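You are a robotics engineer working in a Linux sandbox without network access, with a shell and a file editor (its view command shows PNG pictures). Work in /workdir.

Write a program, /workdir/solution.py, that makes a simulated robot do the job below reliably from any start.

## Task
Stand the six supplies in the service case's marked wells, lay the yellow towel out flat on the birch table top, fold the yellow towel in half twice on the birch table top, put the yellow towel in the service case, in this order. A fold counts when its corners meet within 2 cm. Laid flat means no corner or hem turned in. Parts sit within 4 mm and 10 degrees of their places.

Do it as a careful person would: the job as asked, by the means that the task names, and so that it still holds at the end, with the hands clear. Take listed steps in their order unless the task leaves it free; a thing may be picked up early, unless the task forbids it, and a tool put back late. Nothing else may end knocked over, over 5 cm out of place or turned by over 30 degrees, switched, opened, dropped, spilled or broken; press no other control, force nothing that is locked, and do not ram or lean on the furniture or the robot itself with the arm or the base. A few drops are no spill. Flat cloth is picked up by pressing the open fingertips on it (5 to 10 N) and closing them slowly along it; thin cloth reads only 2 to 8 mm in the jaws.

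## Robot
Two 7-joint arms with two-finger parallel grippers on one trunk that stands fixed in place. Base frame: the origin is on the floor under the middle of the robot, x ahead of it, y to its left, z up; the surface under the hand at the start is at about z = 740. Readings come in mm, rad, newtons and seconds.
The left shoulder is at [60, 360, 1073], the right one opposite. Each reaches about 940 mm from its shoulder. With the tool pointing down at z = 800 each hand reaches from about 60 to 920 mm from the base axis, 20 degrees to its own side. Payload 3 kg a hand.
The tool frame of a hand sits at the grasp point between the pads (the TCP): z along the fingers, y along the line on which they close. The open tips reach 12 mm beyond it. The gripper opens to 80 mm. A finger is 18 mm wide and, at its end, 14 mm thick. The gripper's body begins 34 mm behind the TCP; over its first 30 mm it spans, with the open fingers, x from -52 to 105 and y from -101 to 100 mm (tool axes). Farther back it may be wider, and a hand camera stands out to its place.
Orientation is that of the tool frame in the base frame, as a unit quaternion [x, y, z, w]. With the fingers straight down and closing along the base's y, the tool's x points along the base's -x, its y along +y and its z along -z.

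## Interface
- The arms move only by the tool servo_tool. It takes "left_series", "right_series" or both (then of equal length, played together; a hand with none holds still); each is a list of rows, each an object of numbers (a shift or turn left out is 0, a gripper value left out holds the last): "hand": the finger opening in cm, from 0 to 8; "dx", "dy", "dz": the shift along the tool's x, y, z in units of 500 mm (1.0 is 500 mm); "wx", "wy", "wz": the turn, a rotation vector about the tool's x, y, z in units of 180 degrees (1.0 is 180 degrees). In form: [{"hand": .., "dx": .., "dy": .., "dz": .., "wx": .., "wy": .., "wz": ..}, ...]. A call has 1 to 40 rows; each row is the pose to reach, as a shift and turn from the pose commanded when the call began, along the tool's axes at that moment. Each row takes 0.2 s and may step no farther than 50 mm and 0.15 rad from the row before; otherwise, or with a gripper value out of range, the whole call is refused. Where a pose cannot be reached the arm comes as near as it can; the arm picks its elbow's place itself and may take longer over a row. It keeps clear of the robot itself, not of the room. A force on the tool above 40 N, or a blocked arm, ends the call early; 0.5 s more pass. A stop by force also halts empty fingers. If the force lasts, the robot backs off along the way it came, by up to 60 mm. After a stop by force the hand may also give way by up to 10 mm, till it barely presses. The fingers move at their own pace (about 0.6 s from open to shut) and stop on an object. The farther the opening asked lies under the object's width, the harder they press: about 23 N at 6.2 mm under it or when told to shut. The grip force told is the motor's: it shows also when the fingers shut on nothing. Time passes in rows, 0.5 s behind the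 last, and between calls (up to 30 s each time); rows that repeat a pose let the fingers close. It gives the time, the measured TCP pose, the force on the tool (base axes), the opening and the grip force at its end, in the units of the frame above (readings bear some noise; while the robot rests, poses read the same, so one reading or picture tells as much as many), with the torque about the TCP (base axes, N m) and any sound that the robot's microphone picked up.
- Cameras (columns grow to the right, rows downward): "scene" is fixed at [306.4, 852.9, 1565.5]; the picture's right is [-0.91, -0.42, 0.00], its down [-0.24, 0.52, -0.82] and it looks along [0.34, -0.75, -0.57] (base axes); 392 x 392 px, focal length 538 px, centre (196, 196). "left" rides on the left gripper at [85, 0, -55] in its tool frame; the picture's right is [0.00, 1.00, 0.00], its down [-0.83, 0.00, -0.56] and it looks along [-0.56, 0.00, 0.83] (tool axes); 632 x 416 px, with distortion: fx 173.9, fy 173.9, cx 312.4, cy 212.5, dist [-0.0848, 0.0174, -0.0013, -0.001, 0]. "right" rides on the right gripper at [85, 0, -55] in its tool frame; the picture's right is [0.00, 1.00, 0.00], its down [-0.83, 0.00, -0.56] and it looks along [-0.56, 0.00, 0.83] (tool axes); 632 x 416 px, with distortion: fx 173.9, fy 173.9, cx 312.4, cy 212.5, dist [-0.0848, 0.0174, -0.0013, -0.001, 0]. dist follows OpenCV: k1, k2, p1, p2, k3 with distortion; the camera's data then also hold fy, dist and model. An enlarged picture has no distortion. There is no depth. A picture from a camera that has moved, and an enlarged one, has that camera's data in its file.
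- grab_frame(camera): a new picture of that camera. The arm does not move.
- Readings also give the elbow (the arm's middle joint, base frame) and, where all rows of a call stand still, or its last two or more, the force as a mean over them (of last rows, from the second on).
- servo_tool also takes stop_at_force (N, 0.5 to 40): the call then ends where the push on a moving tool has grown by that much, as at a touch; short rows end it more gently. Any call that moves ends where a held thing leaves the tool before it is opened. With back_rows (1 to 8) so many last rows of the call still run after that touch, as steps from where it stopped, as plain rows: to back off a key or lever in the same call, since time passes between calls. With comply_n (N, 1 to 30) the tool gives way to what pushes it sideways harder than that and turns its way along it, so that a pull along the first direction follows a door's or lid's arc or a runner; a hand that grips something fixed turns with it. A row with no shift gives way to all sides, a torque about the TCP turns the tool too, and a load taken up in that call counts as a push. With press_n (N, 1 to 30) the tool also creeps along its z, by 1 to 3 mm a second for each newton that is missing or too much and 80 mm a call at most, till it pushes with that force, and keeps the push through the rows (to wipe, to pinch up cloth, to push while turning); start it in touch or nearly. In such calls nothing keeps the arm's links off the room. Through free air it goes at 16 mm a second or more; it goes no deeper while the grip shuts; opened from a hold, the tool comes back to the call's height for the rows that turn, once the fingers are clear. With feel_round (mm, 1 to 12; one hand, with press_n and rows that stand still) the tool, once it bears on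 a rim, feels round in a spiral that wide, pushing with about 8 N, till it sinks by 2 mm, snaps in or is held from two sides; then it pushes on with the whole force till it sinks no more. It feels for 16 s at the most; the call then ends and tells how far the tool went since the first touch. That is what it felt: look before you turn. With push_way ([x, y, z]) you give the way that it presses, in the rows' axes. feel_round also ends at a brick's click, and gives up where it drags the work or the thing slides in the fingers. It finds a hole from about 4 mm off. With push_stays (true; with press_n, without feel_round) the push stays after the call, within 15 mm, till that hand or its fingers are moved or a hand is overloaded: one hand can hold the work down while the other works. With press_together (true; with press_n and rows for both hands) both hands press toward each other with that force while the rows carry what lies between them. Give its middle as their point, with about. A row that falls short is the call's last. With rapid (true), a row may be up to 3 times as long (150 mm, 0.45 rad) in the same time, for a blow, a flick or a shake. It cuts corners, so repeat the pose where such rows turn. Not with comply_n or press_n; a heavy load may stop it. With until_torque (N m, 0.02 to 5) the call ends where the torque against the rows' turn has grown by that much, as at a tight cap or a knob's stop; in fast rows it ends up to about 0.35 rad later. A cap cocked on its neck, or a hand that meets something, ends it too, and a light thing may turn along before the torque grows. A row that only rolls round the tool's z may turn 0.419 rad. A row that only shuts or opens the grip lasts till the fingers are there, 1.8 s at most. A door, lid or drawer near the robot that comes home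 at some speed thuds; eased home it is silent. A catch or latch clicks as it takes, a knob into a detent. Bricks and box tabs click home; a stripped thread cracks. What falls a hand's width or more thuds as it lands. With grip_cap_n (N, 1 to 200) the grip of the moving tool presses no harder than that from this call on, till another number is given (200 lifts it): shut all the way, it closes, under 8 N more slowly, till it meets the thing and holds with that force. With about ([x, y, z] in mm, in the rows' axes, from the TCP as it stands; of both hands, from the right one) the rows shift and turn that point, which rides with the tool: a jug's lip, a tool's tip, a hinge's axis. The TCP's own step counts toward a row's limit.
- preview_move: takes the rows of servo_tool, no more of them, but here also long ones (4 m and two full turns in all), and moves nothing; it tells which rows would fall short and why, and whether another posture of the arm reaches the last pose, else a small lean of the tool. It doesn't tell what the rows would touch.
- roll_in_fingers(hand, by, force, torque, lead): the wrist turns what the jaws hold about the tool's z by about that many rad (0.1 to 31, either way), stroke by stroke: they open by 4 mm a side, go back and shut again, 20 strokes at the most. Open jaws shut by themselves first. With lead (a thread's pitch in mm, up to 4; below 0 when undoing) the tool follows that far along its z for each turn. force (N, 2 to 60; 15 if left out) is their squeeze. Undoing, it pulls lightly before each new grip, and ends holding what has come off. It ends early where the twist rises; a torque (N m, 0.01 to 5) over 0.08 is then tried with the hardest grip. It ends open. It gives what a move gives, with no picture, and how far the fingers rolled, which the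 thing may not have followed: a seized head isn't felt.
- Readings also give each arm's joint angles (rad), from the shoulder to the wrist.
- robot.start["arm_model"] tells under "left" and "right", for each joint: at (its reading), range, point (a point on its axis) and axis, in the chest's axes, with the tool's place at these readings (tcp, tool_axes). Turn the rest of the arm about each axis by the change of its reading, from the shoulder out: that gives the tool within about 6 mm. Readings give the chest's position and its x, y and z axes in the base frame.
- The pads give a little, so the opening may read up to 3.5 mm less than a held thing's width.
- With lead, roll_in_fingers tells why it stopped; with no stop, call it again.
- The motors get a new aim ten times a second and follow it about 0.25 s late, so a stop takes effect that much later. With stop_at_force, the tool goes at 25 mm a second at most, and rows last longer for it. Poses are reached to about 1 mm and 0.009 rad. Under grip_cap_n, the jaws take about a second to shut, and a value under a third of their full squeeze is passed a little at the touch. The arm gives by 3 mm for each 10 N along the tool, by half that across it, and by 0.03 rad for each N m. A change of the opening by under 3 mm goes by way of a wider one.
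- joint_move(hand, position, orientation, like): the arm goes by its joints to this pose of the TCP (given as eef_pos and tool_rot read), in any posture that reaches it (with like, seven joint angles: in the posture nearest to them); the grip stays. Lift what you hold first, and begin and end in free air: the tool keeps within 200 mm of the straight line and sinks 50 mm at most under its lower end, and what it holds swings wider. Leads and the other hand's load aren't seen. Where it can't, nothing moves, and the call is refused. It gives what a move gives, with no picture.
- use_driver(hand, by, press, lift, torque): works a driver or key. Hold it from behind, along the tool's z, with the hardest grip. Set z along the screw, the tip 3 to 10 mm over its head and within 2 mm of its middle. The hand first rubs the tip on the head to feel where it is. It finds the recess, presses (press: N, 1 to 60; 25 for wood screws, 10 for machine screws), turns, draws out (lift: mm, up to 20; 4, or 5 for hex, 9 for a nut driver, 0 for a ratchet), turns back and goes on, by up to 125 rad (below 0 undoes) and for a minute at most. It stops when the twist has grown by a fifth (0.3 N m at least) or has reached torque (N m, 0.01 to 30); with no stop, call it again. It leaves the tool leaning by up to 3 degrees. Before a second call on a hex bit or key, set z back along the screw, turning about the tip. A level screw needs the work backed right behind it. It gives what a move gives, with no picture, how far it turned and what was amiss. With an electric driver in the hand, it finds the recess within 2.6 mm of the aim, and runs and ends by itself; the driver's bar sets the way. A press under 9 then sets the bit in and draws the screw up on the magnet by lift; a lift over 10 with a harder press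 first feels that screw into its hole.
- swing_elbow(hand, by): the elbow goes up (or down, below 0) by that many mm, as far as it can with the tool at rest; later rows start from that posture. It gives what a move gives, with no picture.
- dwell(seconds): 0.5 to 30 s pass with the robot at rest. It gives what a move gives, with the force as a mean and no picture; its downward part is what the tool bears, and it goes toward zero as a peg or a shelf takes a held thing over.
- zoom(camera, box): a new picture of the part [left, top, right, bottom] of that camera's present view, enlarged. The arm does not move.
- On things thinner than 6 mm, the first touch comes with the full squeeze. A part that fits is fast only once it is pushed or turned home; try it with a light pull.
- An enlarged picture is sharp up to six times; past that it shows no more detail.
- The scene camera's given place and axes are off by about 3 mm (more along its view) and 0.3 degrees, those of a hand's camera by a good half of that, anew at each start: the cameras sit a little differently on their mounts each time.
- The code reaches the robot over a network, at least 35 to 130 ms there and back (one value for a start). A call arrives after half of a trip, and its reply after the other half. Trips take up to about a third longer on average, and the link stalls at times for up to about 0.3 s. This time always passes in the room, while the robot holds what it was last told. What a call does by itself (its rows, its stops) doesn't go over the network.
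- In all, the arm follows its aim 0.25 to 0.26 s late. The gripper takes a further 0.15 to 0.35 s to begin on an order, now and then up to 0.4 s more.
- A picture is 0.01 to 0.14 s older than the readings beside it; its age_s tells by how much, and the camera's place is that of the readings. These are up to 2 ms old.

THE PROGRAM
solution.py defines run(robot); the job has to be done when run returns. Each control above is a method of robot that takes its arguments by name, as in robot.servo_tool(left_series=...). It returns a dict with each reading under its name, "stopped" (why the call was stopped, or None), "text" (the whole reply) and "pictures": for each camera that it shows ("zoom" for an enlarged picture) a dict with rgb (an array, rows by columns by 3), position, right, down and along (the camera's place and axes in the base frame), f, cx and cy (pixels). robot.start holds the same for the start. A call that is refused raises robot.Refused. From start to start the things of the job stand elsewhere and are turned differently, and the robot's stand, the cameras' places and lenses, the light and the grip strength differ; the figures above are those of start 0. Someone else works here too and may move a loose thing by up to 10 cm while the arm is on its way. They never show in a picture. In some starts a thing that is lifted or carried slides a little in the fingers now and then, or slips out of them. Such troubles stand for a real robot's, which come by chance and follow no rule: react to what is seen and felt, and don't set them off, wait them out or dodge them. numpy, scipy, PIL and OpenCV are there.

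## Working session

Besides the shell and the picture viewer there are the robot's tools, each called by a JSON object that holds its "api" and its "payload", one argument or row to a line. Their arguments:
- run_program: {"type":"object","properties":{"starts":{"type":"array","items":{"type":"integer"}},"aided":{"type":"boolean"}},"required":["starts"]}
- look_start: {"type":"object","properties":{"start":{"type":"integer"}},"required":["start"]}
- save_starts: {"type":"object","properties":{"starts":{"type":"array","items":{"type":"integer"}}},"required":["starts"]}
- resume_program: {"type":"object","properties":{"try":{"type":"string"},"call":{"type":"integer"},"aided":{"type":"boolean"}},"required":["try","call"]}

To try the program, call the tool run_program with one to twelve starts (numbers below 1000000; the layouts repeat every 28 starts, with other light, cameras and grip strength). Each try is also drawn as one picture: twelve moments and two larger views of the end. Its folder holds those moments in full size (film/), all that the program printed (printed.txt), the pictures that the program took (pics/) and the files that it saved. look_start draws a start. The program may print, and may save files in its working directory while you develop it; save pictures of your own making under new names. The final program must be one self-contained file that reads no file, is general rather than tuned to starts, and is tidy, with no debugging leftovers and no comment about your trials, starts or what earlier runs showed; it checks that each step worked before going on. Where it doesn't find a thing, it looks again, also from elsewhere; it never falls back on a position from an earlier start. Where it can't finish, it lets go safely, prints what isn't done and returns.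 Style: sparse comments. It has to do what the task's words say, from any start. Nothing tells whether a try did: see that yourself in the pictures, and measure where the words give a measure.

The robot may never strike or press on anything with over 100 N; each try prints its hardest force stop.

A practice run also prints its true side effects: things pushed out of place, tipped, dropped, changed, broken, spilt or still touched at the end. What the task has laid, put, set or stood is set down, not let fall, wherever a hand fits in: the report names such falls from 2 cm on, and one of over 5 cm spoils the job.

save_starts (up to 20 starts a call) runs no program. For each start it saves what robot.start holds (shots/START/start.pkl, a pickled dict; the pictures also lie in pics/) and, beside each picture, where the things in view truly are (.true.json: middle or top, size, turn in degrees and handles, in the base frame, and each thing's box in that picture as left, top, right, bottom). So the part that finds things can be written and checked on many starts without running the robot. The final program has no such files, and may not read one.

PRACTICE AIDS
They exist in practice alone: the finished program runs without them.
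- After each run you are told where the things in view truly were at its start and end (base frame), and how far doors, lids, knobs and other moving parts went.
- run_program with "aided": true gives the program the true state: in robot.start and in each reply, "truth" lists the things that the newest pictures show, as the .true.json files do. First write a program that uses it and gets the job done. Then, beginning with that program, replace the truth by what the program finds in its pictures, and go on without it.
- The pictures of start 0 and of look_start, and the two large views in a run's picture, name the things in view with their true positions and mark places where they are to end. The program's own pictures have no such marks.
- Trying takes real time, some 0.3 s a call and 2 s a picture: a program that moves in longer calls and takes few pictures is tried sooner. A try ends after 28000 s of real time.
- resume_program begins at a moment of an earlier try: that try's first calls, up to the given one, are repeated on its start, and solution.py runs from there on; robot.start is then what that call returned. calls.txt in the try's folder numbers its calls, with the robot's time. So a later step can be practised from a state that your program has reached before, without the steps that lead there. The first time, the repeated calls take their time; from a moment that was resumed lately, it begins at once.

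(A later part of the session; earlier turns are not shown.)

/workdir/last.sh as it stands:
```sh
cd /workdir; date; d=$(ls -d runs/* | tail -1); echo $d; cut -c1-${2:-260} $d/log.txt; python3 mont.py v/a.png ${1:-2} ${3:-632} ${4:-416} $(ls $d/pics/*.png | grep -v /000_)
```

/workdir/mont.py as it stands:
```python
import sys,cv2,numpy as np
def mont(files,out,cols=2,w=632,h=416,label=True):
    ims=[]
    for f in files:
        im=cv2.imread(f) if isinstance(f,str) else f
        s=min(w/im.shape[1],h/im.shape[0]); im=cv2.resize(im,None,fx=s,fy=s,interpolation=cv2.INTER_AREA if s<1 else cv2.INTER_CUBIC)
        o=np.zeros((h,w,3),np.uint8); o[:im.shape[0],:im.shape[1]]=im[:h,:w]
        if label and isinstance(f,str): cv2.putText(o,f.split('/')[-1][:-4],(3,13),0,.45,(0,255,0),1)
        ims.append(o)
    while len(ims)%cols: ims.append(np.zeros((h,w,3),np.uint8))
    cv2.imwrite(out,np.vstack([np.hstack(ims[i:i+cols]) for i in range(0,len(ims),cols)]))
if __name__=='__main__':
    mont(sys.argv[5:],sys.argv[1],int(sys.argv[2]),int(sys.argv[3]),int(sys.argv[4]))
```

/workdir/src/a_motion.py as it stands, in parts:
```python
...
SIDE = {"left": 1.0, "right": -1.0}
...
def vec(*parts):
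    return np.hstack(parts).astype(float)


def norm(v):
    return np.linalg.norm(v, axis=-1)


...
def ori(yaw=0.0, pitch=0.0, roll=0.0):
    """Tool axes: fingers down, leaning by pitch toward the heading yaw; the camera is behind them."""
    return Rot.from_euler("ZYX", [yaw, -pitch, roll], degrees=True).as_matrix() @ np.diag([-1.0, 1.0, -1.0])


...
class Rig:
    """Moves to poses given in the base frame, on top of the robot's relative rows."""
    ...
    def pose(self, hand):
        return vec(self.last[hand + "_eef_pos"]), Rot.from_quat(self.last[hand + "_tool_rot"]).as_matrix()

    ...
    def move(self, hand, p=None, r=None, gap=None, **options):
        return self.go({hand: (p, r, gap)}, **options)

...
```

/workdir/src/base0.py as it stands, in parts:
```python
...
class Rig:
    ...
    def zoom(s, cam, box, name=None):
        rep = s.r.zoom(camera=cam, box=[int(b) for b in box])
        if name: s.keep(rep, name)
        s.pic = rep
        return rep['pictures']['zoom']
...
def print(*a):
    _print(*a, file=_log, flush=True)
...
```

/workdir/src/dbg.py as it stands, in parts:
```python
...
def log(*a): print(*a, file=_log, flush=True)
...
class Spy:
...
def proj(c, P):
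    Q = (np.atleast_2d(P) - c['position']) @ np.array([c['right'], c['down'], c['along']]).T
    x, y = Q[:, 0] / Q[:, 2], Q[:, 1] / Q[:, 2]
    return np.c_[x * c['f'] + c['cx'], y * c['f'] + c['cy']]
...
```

View /workdir/v/a.png

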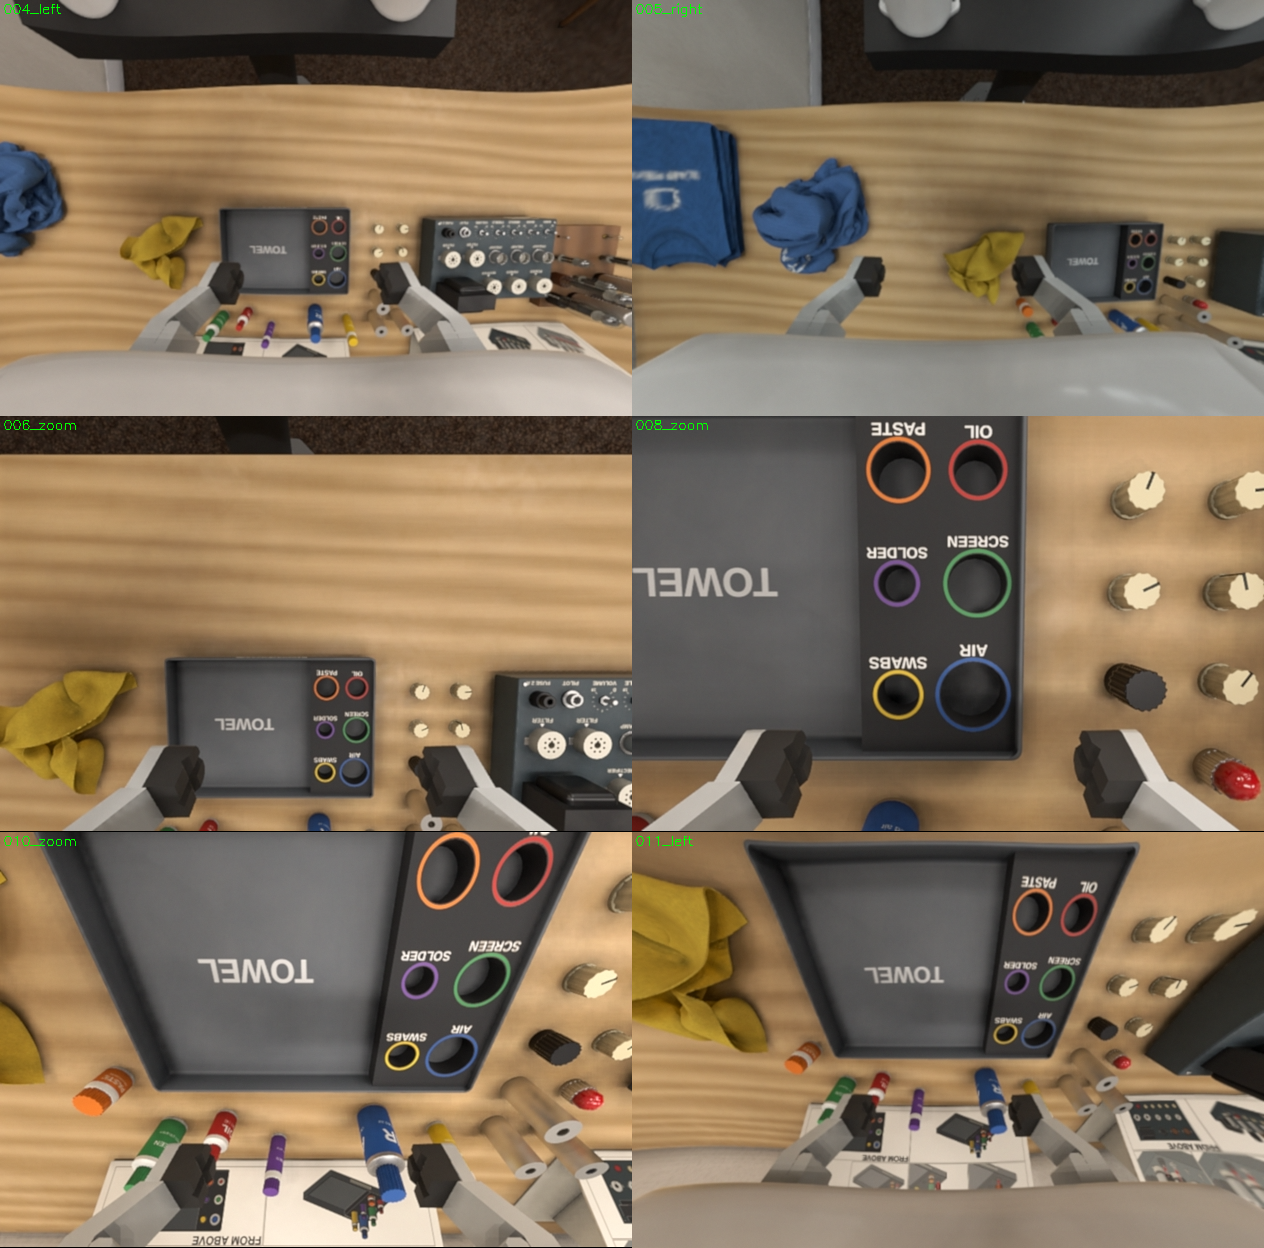

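```bash
cd /workdir && cat > src/e10.py <<'E'
def cam_at(g, h, c, R):
    g.move(h, vec(c) - R @ [85, 0, -55], R, 80)
def run(robot):
    robot = Spy(robot)
    g = Rig(robot)
    g.move('right', [450, -300, 1000], ori(0, 0), 40)
    T = {}
    def keep(rep):
        for t in rep.get('truth') or []: T[t['name'] + ('' if 'centre' in t else '_top')] = t
    for y in (280, 148, -12):
        cam_at(g, 'left', [560, y, 830], ori(0, 55))
        keep(robot.zoom(camera='left', box=[222, 122, 402, 240]))
    g.move('left', [450, 200, 1000], ori(0, 0), 80)
    cam_at(g, 'left', [450, 50, 1000], ori(-90, 56))
    robot.zoom(camera='left', box=[222, 170, 402, 288]); log(g.pose('right'))
    g.move('right', [450, -300, 1000], ori(90, 0), 40)
    robot.zoom(camera='left', box=[222, 170, 402, 288]); log(g.pose('right'))
    g.move('right', [450, -300, 1000], ori(-90, 0), 80, hold=3)
    robot.zoom(camera='left', box=[222, 170, 402, 288]); log(g.pose('right'))
    pickle.dump(T, open('truth.pkl', 'wb'))
E
cat src/a_motion.py src/dbg.py src/e10.py > solution.py
```

```text
(no output)
```

{"api": "run_program", "payload": {
  "starts": [3],
  "aided": true
}}

```text
start 3: the program ran to its end; ended at 22 s after 14 calls; force stops 0; side effects: none; picture: runs/036_start3/film.png
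truly, at the start (base frame, mm): air duster can middle [809.0, 240.0, 789.0], turned -155.0 degrees; screen cleaner bottle middle [820.0, 2.0, 781.0], turned 170.0 degrees; foam swab tube middle [793.0, 318.0, 782.0], turned -17.0 degrees; thermal paste jar middle [778.0, 113.0, 763.0], turned -98.0 degrees; fan oil bottle middle [739.0, -26.0, 773.0], turned 1.0 degrees; solder coil tube middle [786.0, 182.0, 776.0], turned 40.0 degrees; yellow towel middle [585.0, -127.0, 759.0], its own corners [[707.0, -152.0, 744.0], [634.0, -182.0, 741.0], [528.0, -202.0, 742.0], [582.0, 13.0, 741.0]], 31% lying open; birch table top top [661.0, 115.0, 740.0], turned 90.0 degrees; service case top [621.0, 147.0, 747.0], turned 90.0 degrees; service case middle [621.0, 190.0, 756.0], turned -90.0 degrees; amplifier knob middle [571.0, 405.0, 749.0], turned -65.0 degrees; amplifier knob middle [627.0, 405.0, 749.0], turned -110.0 degrees; blue t-shirt middle [506.0, -504.0, 781.0], its own corners (two of the hem, then the upper outer ends) [[370.0, -460.0, 742.0], [506.0, -486.0, 741.0], [420.0, -580.0, 743.0], [436.0, -425.0, 741.0]], the middle of its top edge [645.0, -512.0, 749.0], 13% lying open; amplifier knob middle [571.0, 465.0, 749.0], turned -130.0 degrees; fuse cap middle [683.0, 405.0, 753.0], turned -90.0 degrees; amplifier knob middle [627.0, 465.0, 749.0], turned -30.0 degrees
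truly, at the end (base frame, mm): air duster can middle [809.0, 240.0, 789.0], turned -155.0 degrees; screen cleaner bottle middle [820.0, 2.0, 781.0], turned 170.0 degrees; foam swab tube middle [793.0, 318.0, 782.0], turned -17.0 degrees; thermal paste jar middle [778.0, 113.0, 763.0], turned -98.0 degrees; fan oil bottle middle [739.0, -26.0, 773.0], turned 1.0 degrees; solder coil tube middle [786.0, 182.0, 776.0], turned 40.0 degrees; yellow towel middle [585.0, -127.0, 759.0], its own corners [[707.0, -152.0, 744.0], [634.0, -182.0, 741.0], [528.0, -202.0, 742.0], [582.0, 13.0, 741.0]], 31% lying open; birch table top top [661.0, 115.0, 740.0], turned 90.0 degrees; service case top [621.0, 147.0, 747.0], turned 90.0 degrees; service case middle [621.0, 190.0, 756.0], turned -90.0 degrees; blue t-shirt middle [506.0, -504.0, 781.0], its own corners (two of the hem, then the upper outer ends) [[370.0, -460.0, 742.0], [506.0, -486.0, 741.0], [420.0, -580.0, 743.0], [436.0, -425.0, 741.0]], the middle of its top edge [645.0, -512.0, 749.0], 13% lying open; amplifier knob middle [571.0, 405.0, 749.0], turned -65.0 degrees; amplifier knob middle [627.0, 405.0, 749.0], turned -110.0 degrees; fuse cap middle [683.0, 405.0, 753.0], turned -90.0 degrees; tube shield middle [739.0, 405.0, 771.0], turned -90.0 degrees; amplifier knob middle [571.0, 465.0, 749.0], turned -130.0 degrees
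```

```bash
cd /workdir && bash last.sh
```

```text
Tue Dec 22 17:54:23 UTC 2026
runs/036_start3
   [8] left hand out of reach, approached as far as the arm can: row 6 (row 6: joint 3, 5, 6 at its end (1 is at the shoulder); short by 35.0 mm and 0.122 rad)
   [9] left hand out of reach, approached as far as the arm can: row 2 (row 2: joint 3, 5 at its end (1 is at the shoulder); short by 7.0 mm and 0.07 rad)
(array([ 450.5, -301.9,  999.9]), array([[-1.,  0.,  0.],
       [ 0.,  1.,  0.],
       [ 0.,  0., -1.]]))
(array([ 449.8, -299.1, 1000.3]), array([[ 0.00141642, -0.999998  , -0.00141042],
       [-0.99999001, -0.00141042, -0.00424126],
       [ 0.00423926,  0.00141642, -0.99999001]]))
(array([ 448.8, -300.1,  999.8]), array([[-2.82884300e-03,  9.99995999e-01,  4.00119236e-06],
       [ 9.99991998e-01,  2.82884300e-03, -2.82884300e-03],
       [-2.82884300e-03, -4.00119236e-06, -9.99995999e-01]]))
```

View /workdir/v/a.png

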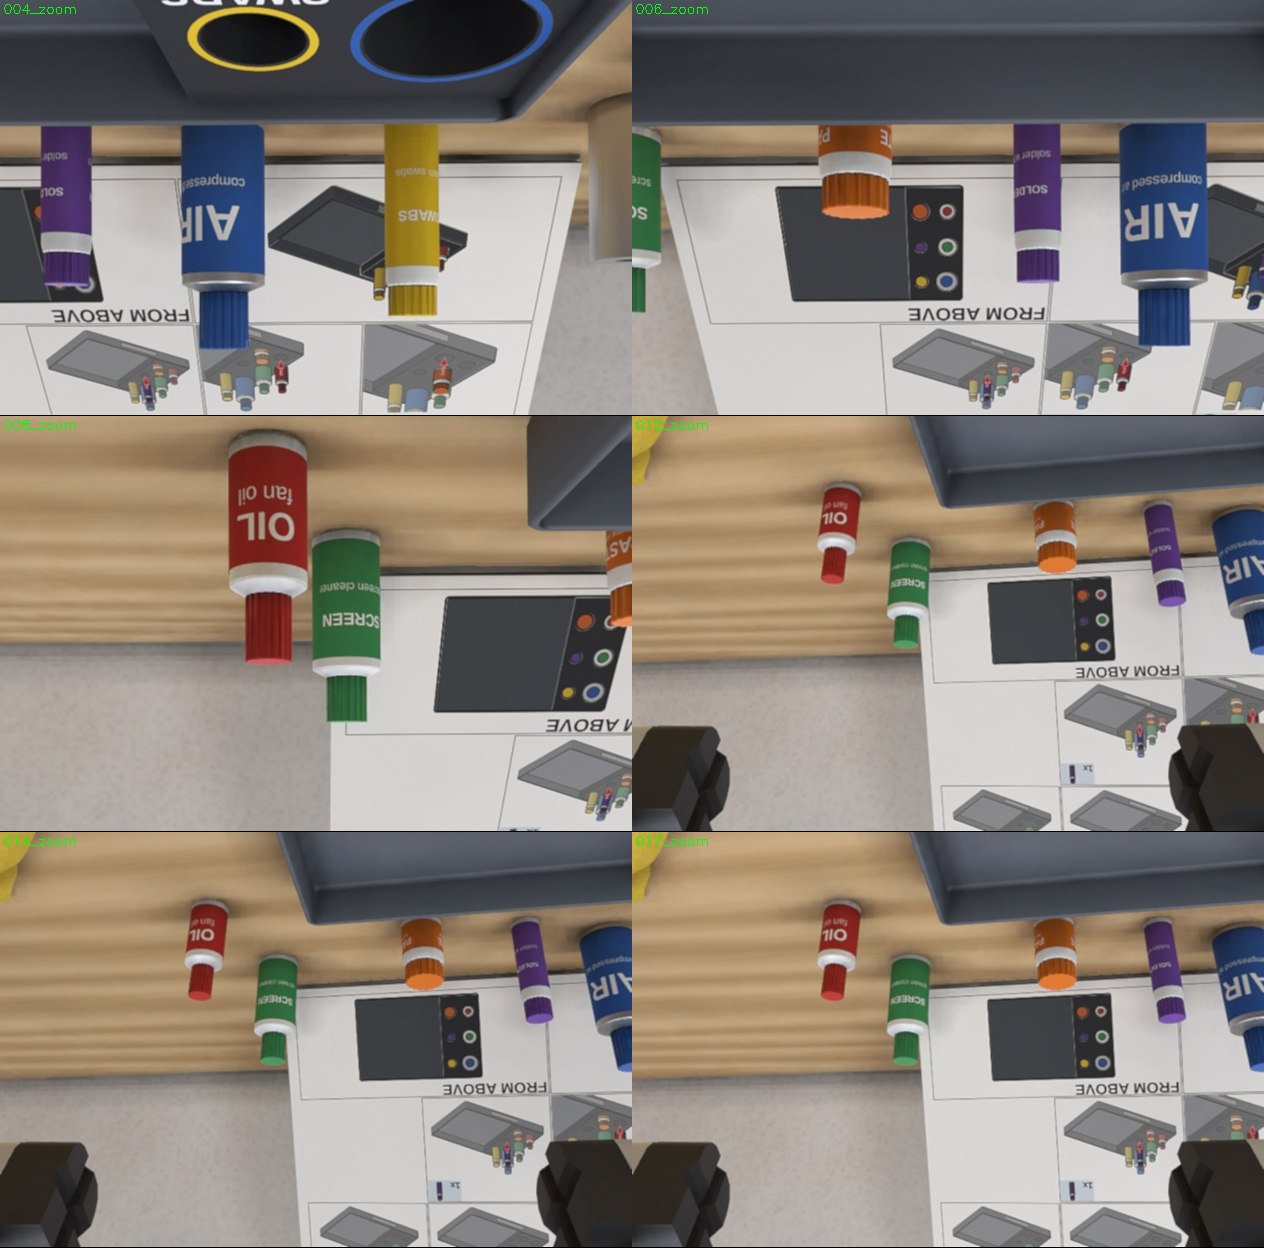

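```bash
cd /workdir && cat runs/036_start3/pics/004_zoom.json; echo; cat runs/036_start3/calls.txt | cut -c1-200; cat > lp.py <<'E'
import json,cv2,numpy as np
def load(f):
    f=f.rsplit('.',1)[0] if f.endswith(('.png','.json')) else f
    c=json.load(open(f+'.json')); c['rgb']=cv2.imread(f+'.png')[...,::-1].copy(); return c
def project(c,P):
    Q=(np.asarray(P,float)-c['position'])@np.array([c['right'],c['down'],c['along']]).T
    x,y=Q[...,0]/Q[...,2],Q[...,1]/Q[...,2]
    if c.get('dist') is not None:
        k1,k2,p1,p2,k3=c['dist']; r=x*x+y*y; k=1+r*(k1+r*(k2+r*k3))
        x,y=x*k+2*p1*x*y+p2*(r+2*x*x),y*k+p1*(r+2*y*y)+2*p2*x*y
    return np.stack([x*c['f']+c['cx'],y*c.get('fy',c['f'])+c['cy']],-1)
E
cat > t1.py <<'E'
from lp import *
S=[('004',809,240),('008',820,2),('004',793,318),('006',778,113),('008',739,-26),('006',786,182)]
out=[]
for n,x,y in S:
    c=load(f'runs/036_start3/pics/{n}_zoom')
    d=np.array([x,y])-c['position'][:2]; d/=np.linalg.norm(d); u=np.array([d[1],-d[0]])
    a,z=np.meshgrid(np.arange(-24,24,.2),np.arange(105,-5,-.2))
    P=np.stack([x+a*u[0],y+a*u[1],740+z],-1); q=project(c,P).astype('f4')
    im=cv2.remap(c['rgb'],q[...,0],q[...,1],cv2.INTER_LINEAR)[...,::-1].copy()
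    for h in range(0,101,10):
        cv2.line(im,(0,int((105-h)*5)),(240,int((105-h)*5)),(0,0,0),1); cv2.putText(im,str(h),(0,int((105-h)*5)),0,.4,(0,0,255))
    for r in (-10,0,10): cv2.line(im,(120+5*r,0),(120+5*r,550),(0,0,0),1)
    out.append(im)
cv2.imwrite('v/a.png',np.hstack(out))
E
python3 t1.py
```

```text
{"position": [560.2, 279.3, 829.6], "right": [-0.0006, 1.0, 0.0026], "down": [0.012, -0.0026, 0.9999], "along": [0.9999, 0.0006, -0.012], "f": 584.8, "cx": 316.5, "cy": 318.6, "age_s": 0.026}
1 1.4 s servo_tool
2 5.7 s servo_tool
3 5.8 s zoom
4 7.2 s servo_tool
5 7.3 s zoom
6 8.9 s servo_tool
7 9.0 s zoom
8 10.8 s servo_tool
9 11.9 s servo_tool
10 12.0 s zoom
11 15.2 s servo_tool
12 15.3 s zoom
13 21.6 s servo_tool
14 21.7 s zoom
```

View /workdir/v/a.png

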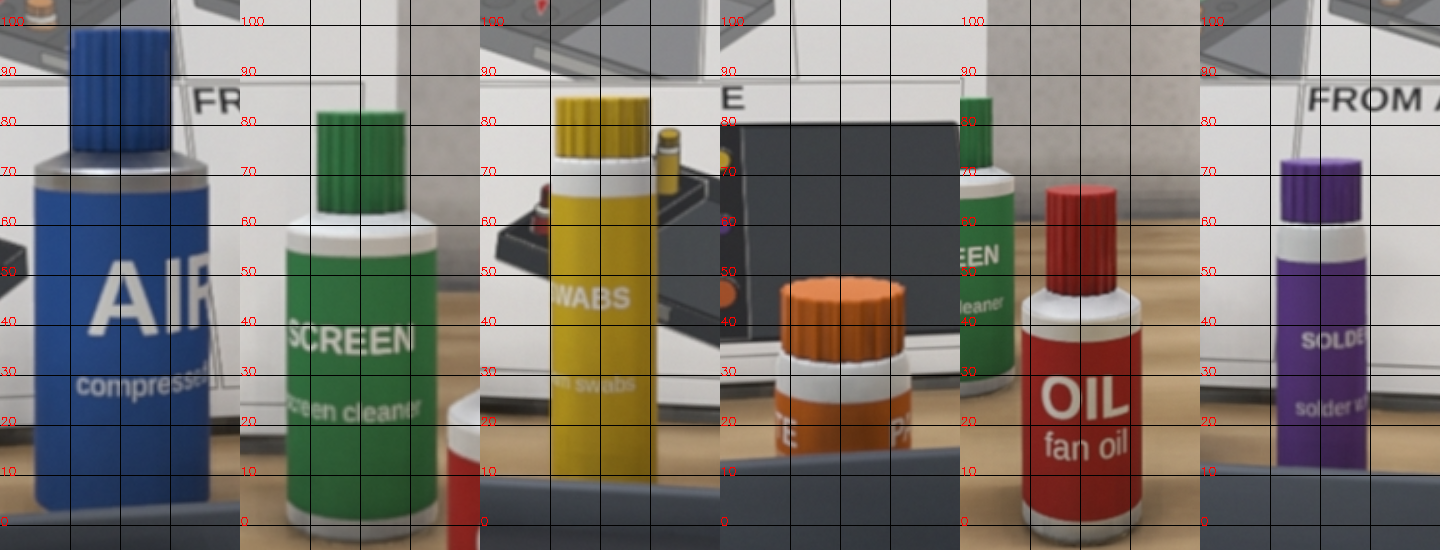

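```bash
cd /workdir
cat > src/e10.py <<'E'
def cam_at(g, h, c, R):
    g.move(h, vec(c) - R @ [85, 0, -55], R, 80)
def run(robot):
    robot = Spy(robot)
    g = Rig(robot)
    P = vec(450, -250, 900)
    T = Rot.from_euler('x', 26, degrees=True).as_matrix()
    g.move('right', P, T @ ori(0, 0), 40)
    cam_at(g, 'left', P + T @ [0, 450, 35], ori(-90, 30))
    for yaw, gap in ((0, 40), (90, 30), (90, 80)):
        g.move('right', P, T @ ori(yaw, 0), gap, hold=4)
        robot.zoom(camera='left', box=[257, 176, 367, 248]); log(g.pose('right'))
    g.move('right', [450, -400, 1000], ori())
    cam_at(g, 'left', [600, 200, 1050], ori(0, 30))
    robot.zoom(camera='left', box=[202, 130, 422, 275])
E
cat src/a_motion.py src/dbg.py src/e10.py > solution.py
```

```text
(no output)
```

{"api": "run_program", "payload": {
  "starts": [3],
  "aided": true
}}

```text
start 3: the program ran to its end; ended at 19 s after 11 calls; force stops 0; side effects: none; picture: runs/037_start3/film.png
truly, at the start (base frame, mm): air duster can middle [809.0, 240.0, 789.0], turned -155.0 degrees; screen cleaner bottle middle [820.0, 2.0, 781.0], turned 170.0 degrees; foam swab tube middle [793.0, 318.0, 782.0], turned -17.0 degrees; thermal paste jar middle [778.0, 113.0, 763.0], turned -98.0 degrees; fan oil bottle middle [739.0, -26.0, 773.0], turned 1.0 degrees; solder coil tube middle [786.0, 182.0, 776.0], turned 40.0 degrees; yellow towel middle [585.0, -127.0, 759.0], its own corners [[707.0, -152.0, 744.0], [634.0, -182.0, 741.0], [528.0, -202.0, 742.0], [582.0, 13.0, 741.0]], 31% lying open; birch table top top [661.0, 115.0, 740.0], turned 90.0 degrees; service case top [621.0, 147.0, 747.0], turned 90.0 degrees; service case middle [621.0, 190.0, 756.0], turned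 -90.0 degrees; amplifier knob middle [571.0, 405.0, 749.0], turned -65.0 degrees; amplifier knob middle [627.0, 405.0, 749.0], turned -110.0 degrees; blue t-shirt middle [506.0, -504.0, 781.0], its own corners (two of the hem, then the upper outer ends) [[370.0, -460.0, 742.0], [506.0, -486.0, 741.0], [420.0, -580.0, 743.0], [436.0, -425.0, 741.0]], the middle of its top edge [645.0, -512.0, 749.0], 13% lying open; amplifier knob middle [571.0, 465.0, 749.0], turned -130.0 degrees; fuse cap middle [683.0, 405.0, 753.0], turned -90.0 degrees; amplifier knob middle [627.0, 465.0, 749.0], turned -30.0 degrees
truly, at the end (base frame, mm): air duster can middle [809.0, 240.0, 789.0], turned -155.0 degrees; screen cleaner bottle middle [820.0, 2.0, 781.0], turned 170.0 degrees; foam swab tube middle [793.0, 318.0, 782.0], turned -17.0 degrees; thermal paste jar middle [778.0, 113.0, 763.0], turned -98.0 degrees; fan oil bottle middle [739.0, -26.0, 773.0], turned 1.0 degrees; solder coil tube middle [786.0, 182.0, 776.0], turned 40.0 degrees; yellow towel middle [585.0, -127.0, 759.0], its own corners [[707.0, -152.0, 744.0], [634.0, -182.0, 741.0], [528.0, -202.0, 742.0], [582.0, 13.0, 741.0]], 31% lying open; birch table top top [661.0, 115.0, 740.0], turned 90.0 degrees; service case top [621.0, 147.0, 747.0], turned 90.0 degrees; blue t-shirt middle [506.0, -504.0, 781.0], its own corners (two of the hem, then the upper outer ends) [[370.0, -460.0, 742.0], [506.0, -486.0, 741.0], [420.0, -580.0, 743.0], [436.0, -425.0, 741.0]], the middle of its top edge [645.0, -512.0, 749.0], 13% lying open; service case middle [621.0, 190.0, 756.0], turned -90.0 degrees; service kit leaflet middle [956.0, 207.0, 873.0], turned -90.0 degrees; tube shield middle [739.0, 405.0, 771.0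], turned -90.0 degrees; tube shield middle [795.0, 405.0, 771.0], turned -90.0 degrees; fuse cap middle [683.0, 405.0, 753.0], turned -90.0 degrees; amplifier knob middle [627.0, 405.0, 749.0], turned -110.0 degrees
```

```bash
cd /workdir && cat > t1.py <<'E'
from lp import *
import glob
from scipy.spatial.transform import Rotation as Rot
T=Rot.from_euler('x',26,degrees=True).as_matrix()
out=[]
F=sorted(glob.glob('runs/037_start3/pics/*zoom.png'))
for f in F[:3]:
    c=load(f)
    a,z=np.meshgrid(np.arange(-126.4,126.4,.4),np.arange(140,-26,-.4))
    P=np.stack([a,0*a,z],-1)@T.T+[450,-250,900]; q=project(c,P).astype('f4')
    im=cv2.remap(c['rgb'],q[...,0],q[...,1],cv2.INTER_LINEAR)[...,::-1].copy()
    for h in range(-20,141,20):
        y=int((140-h)*2.5); cv2.line(im,(0,y),(640,y),(0,200,0),1); cv2.putText(im,str(h),(0,y),0,.4,(0,0,255))
    for r in range(-120,121,20): x=int(316+2.5*r); cv2.line(im,(x,0),(x,550),(0,200,0),1); cv2.putText(im,str(r),(x,410),0,.4,(0,0,255))
    out.append(im[:415,:632])
out.append(cv2.resize(cv2.imread(F[3])[::-1,::-1],(632,415)))
cv2.imwrite('v/a.png',np.vstack([np.hstack(out[:2]),np.hstack(out[2:])]))
E
python3 t1.py
```

```text
(no output)
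```

View /workdir/v/a.png

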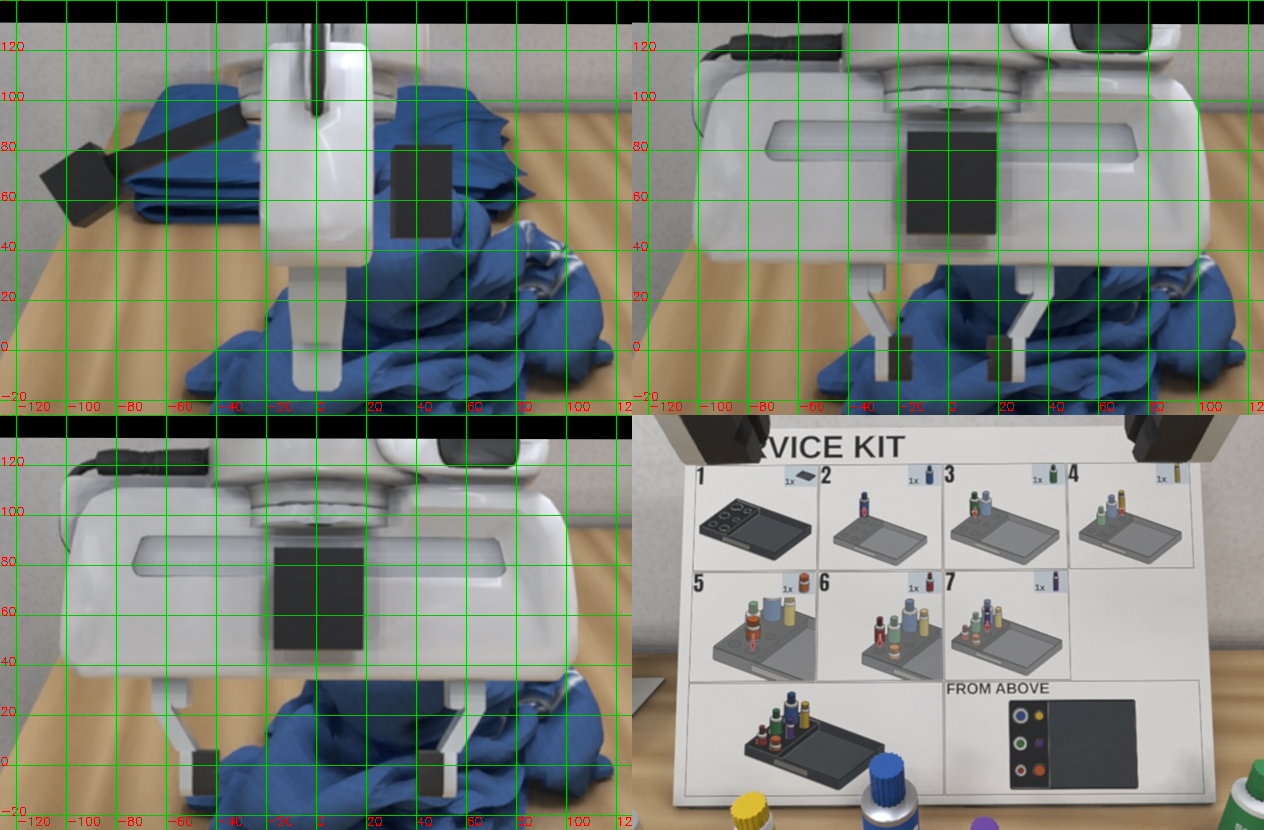

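```bash
cd /workdir
cat > t1.py <<'E'
from lp import *
import glob,pickle
prof={'air':(17.5,67,10,75,98),'scr':(15,55,8.7,63,82),'foa':(10.5,66,9.5,73,85),'the':(13.5,27,12.5,34,46),'fan':(12,39,7,47,66),'sol':(9,53,8,60,72)}
wells={'air':(60,126),'scr':(0,126),'fan':(-60,126),'foa':(60,78),'sol':(0,78),'the':(-60,78)}
def ch(p): p=np.asarray(p,float)+4; return np.stack([np.log(p[...,0]/p[...,1]),np.log(p[...,1]/p[...,2])],-1)
ims=[]
for d in sorted(glob.glob('runs/035*')):
    try:T=pickle.load(open(d+'/truth.pkl','rb'))
    except: continue
    c=load(d+'/pics/010_zoom'); cc=np.array(T['service case']['centre'])
    ims.append(d+'/pics/010_zoom.png')
    def col(P):
        q=np.round(project(c,P)).astype(int)
        if not(0<=q[0]<632 and 0<=q[1]<415): return None
        return np.median(c['rgb'][q[1]-1:q[1]+2,q[0]-1:q[0]+2].reshape(-1,3),0)
    h=cv2.cvtColor(c['rgb'],cv2.COLOR_RGB2HSV); m=(h[...,0]>8)&(h[...,0]<30)&(h[...,1]>40)&(h[...,1]<160)
    w=np.median(c['rgb'][m],0); o=f'{d[9:]} wood {w} {ch(w).round(2)}'
    for n,t in T.items():
        if n[:3] in prof:
            for z in (prof[n[:3]][4],prof[n[:3]][1]-22):
                v=col([*t['centre'][:2],740+z]); o+=f" {n[:3]}{None if v is None else (ch(v)-ch(w)).round(2)}"
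    print(o)
for s in range(18):
    o=''
    for cam in ('left','right','scene'):
        im=cv2.imread(f'shots/{s}/pics/000_{cam}.png')[:330,:,::-1].copy()
        h=cv2.cvtColor(im,cv2.COLOR_RGB2HSV); m=(h[...,0]>8)&(h[...,0]<30)&(h[...,1]>50)&(h[...,1]<160)&(h[...,2]>90)
        w=np.median(im[m],0); o+=f' {w} {ch(w).round(2)}'
    print(s,o)
import os; os.system('python3 mont.py v/a.png 3 474 312 '+' '.join(ims))
E
python3 t1.py
```

```text
start0 wood [184. 149. 103.] [0.21 0.36] air[-0.59 -0.81] air[-0.72 -0.84] scr[-0.13 -0.25] scr[-0.36 -0.06] foa[-0.14 -0.26] foa[-0.14 -0.27] the[0.43 0.55] the[0.5  0.68] fan[-0.1  -0.24] fan[ 0.46 -0.2 ] sol[ 0.19 -0.93] sol[ 0.27 -0.97]
start14 wood [161. 136.  94.] [0.16 0.36] air[-0.6  -0.81] air[-0.78 -0.86] scr[-0.73  0.13] scr[-0.91  0.26] foa[-0.02  0.85] foa[0.01 1.22] the[0.41 0.46] the[0.44 0.61] fan[-0.1  -0.21] fan[ 1.04 -0.07] sol[ 0.15 -0.94] sol[ 0.26 -1.  ]
start15 wood [164. 138. 106.] [0.17 0.26] air[-0.67 -0.81] air[-0.74 -0.86] scr[-0.11 -0.24] scr[-0.93  0.27] foa[-0.1  -0.21] foa[0.03 1.17] the[0.38 0.55] the[0.51 0.86] fan[ 0.91 -0.23] fan[ 0.48 -0.18] sol[ 0.21 -0.99] sol[ 0.04 -0.61]
start3 wood [180. 152. 113.] [0.17 0.29] air[-0.59 -0.81] air[-0.7  -0.85] scr[-0.16 -0.25] scr[-0.37 -0.05] foa[-0.16 -0.3 ] foa[-0.13 -0.25] the[0.41 0.6 ] the[0.49 0.76] fan[ 0.9  -0.24] fan[ 1.04 -0.17] sol[ 0.22 -1.03] sol[ 0.05 -0.64]
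start4 wood [168. 138.  97.] [0.19 0.34] air[-0.51 -0.77] air[-0.73 -0.84] scr[-0.82  0.14] scr[-0.88  0.25] foa[-0.09  0.06] foa[-0.08 -0.26] the[0.41 0.56] the[0.46 0.62] fan[ 0.87 -0.24] fan[ 0.97 -0.2 ] sol[-0.14 -0.25] sol[ 0.19 -0.84]
start8 wood [182. 138.  94.] [0.27 0.37] air[-0.55 -0.79] air[-0.62 -0.8 ] scr[-0.77  0.15] scr[-0.81  0.27] foa[-0.15 -0.27] foa[-0.1  -0.18] the[0.44 0.6 ] the[0.55 0.92] fan[ 0.89 -0.22] fan[ 1.1  -0.04] sol[ 0.23 -0.99] sol[ 0.33 -0.94]
0  [203. 163. 115.] [0.21 0.34] [154. 130.  93.] [0.16 0.32] [159. 131.  91.] [0.19 0.35]
1  [250. 199. 138.] [0.22 0.36] [215. 168. 114.] [0.24 0.38] [184. 148. 102.] [0.21 0.36]
2  [222. 161. 109.] [0.31 0.38] [216. 173. 121.] [0.22 0.35] [195. 151. 104.] [0.25 0.36]
3  [171. 145. 110.] [0.16 0.27] [162. 136. 102.] [0.17 0.28] [147. 117.  82.] [0.22 0.34]
4  [169. 140. 101.] [0.18 0.32] [164. 125.  86.] [0.26 0.36] [140. 109.  76.] [0.24 0.35]
5  [145. 117.  82.] [0.21 0.34] [143. 113.  80.] [0.23 0.33] [138. 114.  79.] [0.19 0.35]
6  [165. 134.  97.] [0.2  0.31] [169. 134.  97.] [0.23 0.31] [158. 125.  90.] [0.23 0.32]
7  [152. 127.  94.] [0.17 0.29] [163. 134.  98.] [0.19 0.3 ] [159. 129.  93.] [0.2  0.32]
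8  [175. 136.  96.] [0.25 0.34] [131. 105.  74.] [0.21 0.33] [152. 120.  84.] [0.23 0.34]
9  [171. 146. 106.] [0.15 0.31] [177. 140.  96.] [0.23 0.36] [146. 121.  87.] [0.18 0.32]
10  [186. 156. 117.] [0.17 0.28] [194. 162. 121.] [0.18 0.28] [167. 133.  95.] [0.22 0.32]
11  [158. 128.  90.] [0.2  0.34] [156. 126.  87.] [0.21 0.36] [151. 123.  86.] [0.2  0.34]
12  [161. 129.  88.] [0.22 0.37] [153. 124.  86.] [0.2  0.35] [170. 139.  96.] [0.2  0.36]
13  [146. 120.  84.] [0.19 0.34] [145. 120.  85.] [0.18 0.33] [162. 131.  93.] [0.21 0.33]
14  [166. 143.  99.] [0.15 0.36] [163. 130.  88.] [0.22 0.38] [149. 125.  85.] [0.17 0.37]
15  [172. 146. 116.] [0.16 0.22] [165. 140. 106.] [0.16 0.27] [179. 152. 116.] [0.16 0.26]
16  [160. 131.  93.] [0.19 0.33] [157. 128.  91.] [0.2  0.33] [152. 123.  85.] [0.21 0.36]
17  [168. 136.  92.] [0.21 0.38] [138. 110.  74.] [0.22 0.38] [148. 123.  85.] [0.18 0.36]
```

View /workdir/v/a.png

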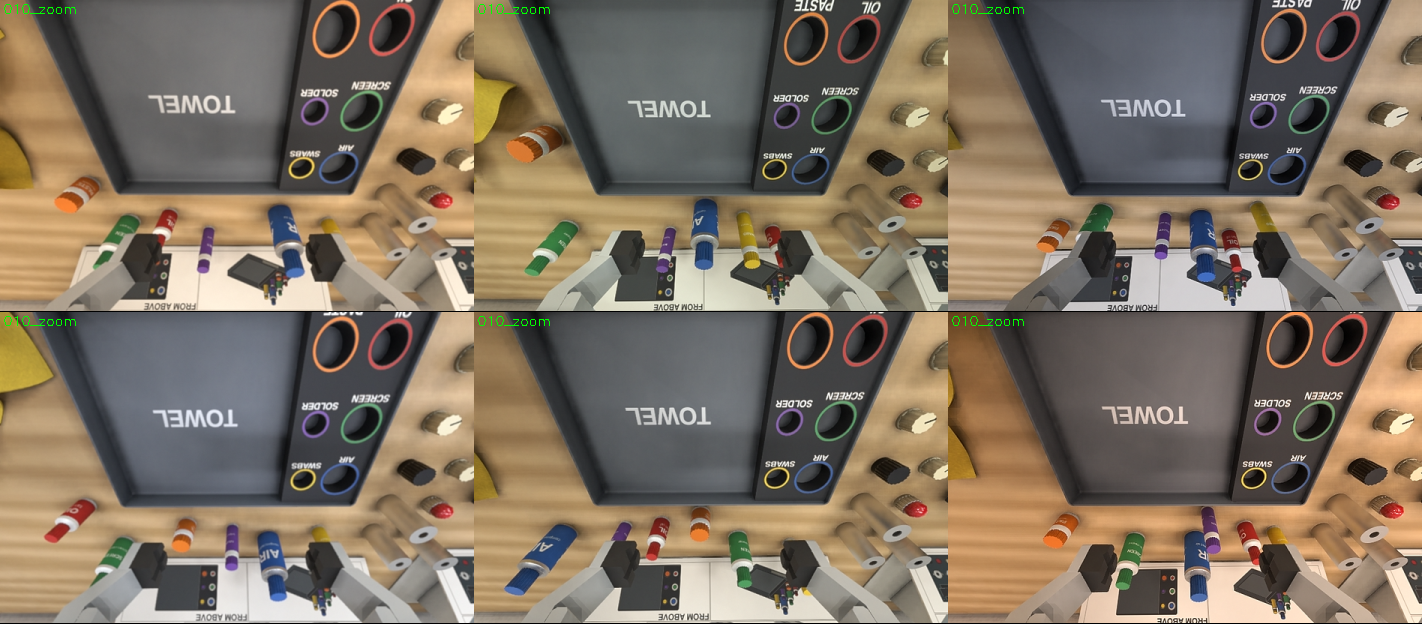

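```bash
cd /workdir && cat > t1.py <<'E'
from lp import *
import glob,pickle
from scipy import optimize, ndimage
wells={'air':(60,126,19),'scr':(0,126,17),'fan':(-60,126,14),'foa':(60,82,12),'sol':(0,82,11),'the':(-60,82,15)}
def ring(c,xy,r,z):
    im=c['rgb'].astype('f4'); s=im.max(2)-im.min(2)
    a=np.linspace(0,2*np.pi,90,endpoint=False)
    x=np.r_[xy,r+1.5]
    for sg in (6,3,1.2):
        S=cv2.GaussianBlur(s,(0,0),sg)
        def f(v):
            q=project(c,np.c_[v[0]+v[2]*np.cos(a),v[1]+v[2]*np.sin(a),z+0*a]); return -ndimage.map_coordinates(S,q.T[::-1]-.5,order=1).mean()
        x=optimize.minimize(f,x,method='Nelder-Mead',options=dict(initial_simplex=np.vstack([x,x+np.eye(3)]))).x
    return x
A=[]
for d in sorted(glob.glob('runs/035*')):
    try:T=pickle.load(open(d+'/truth.pkl','rb'))
    except: continue
    cc=np.array(T['service case']['centre'][:2])
    A.append([[ring(load(d+'/pics/'+p),cc+w[:2],w[2],771)-[*cc,0] for w in wells.values()] for p in ('008_zoom','010_zoom')])
A=np.array(A); np.set_printoptions(precision=1,suppress=True,linewidth=200)
print(np.median(A,0)); print(A[:,0,:,:2].mean(1))
c=load('runs/036_start3/pics/012_zoom'); print({k:v for k,v in c.items() if k!='rgb'})
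c=load('runs/035_start3/pics/008_zoom');cc=np.array([621,190])
y,x=np.meshgrid(np.arange(40,155,.2),np.arange(-90,105,.2))
q=project(c,np.stack([x+cc[0],y+cc[1],771+0*x],-1)).astype('f4')
im=cv2.remap(c['rgb'],q[...,0],q[...,1],1)[...,::-1]
p=cv2.imread('runs/036_start3/pics/012_zoom.png')[290:415]
cv2.imwrite('v/a.png',np.vstack([im.transpose(1,0,2),cv2.resize(np.hstack([p[:,:150],p[:,-150:]]),(975,400))]))
E
python3 t1.py
```

```text
[[[ 72.1 144.    0. ]
  [  1.1 128.   30.1]
  [-56.9 120.1  14.3]
  [ 63.9  77.3  12.8]
  [  2.8  77.1  11.3]
  [-56.8  78.4  15.8]]

 [[ 64.9 175.2  59.9]
  [-13.3 192.2  26.9]
  [-58.1 119.   14.4]
  [ 63.1  75.2  12.7]
  [  1.5  75.1  11.3]
  [-58.   76.5  15.8]]]
[[-14.  116.1]
 [ 21.2 119.4]
 [  4.6 101.8]
 [ 15.9 103.7]
 [  3.6  97.1]
 [-13.4 128.8]]
{'position': [428.0, 105.8, 960.4], 'right': [0.1702, 0.9851, -0.0256], 'down': [0.4466, -0.054, 0.8931], 'along': [0.8785, -0.1635, -0.4491], 'f': 586.9, 'cx': 316.7, 'cy': 148.2, 'age_s': 0.048}
```

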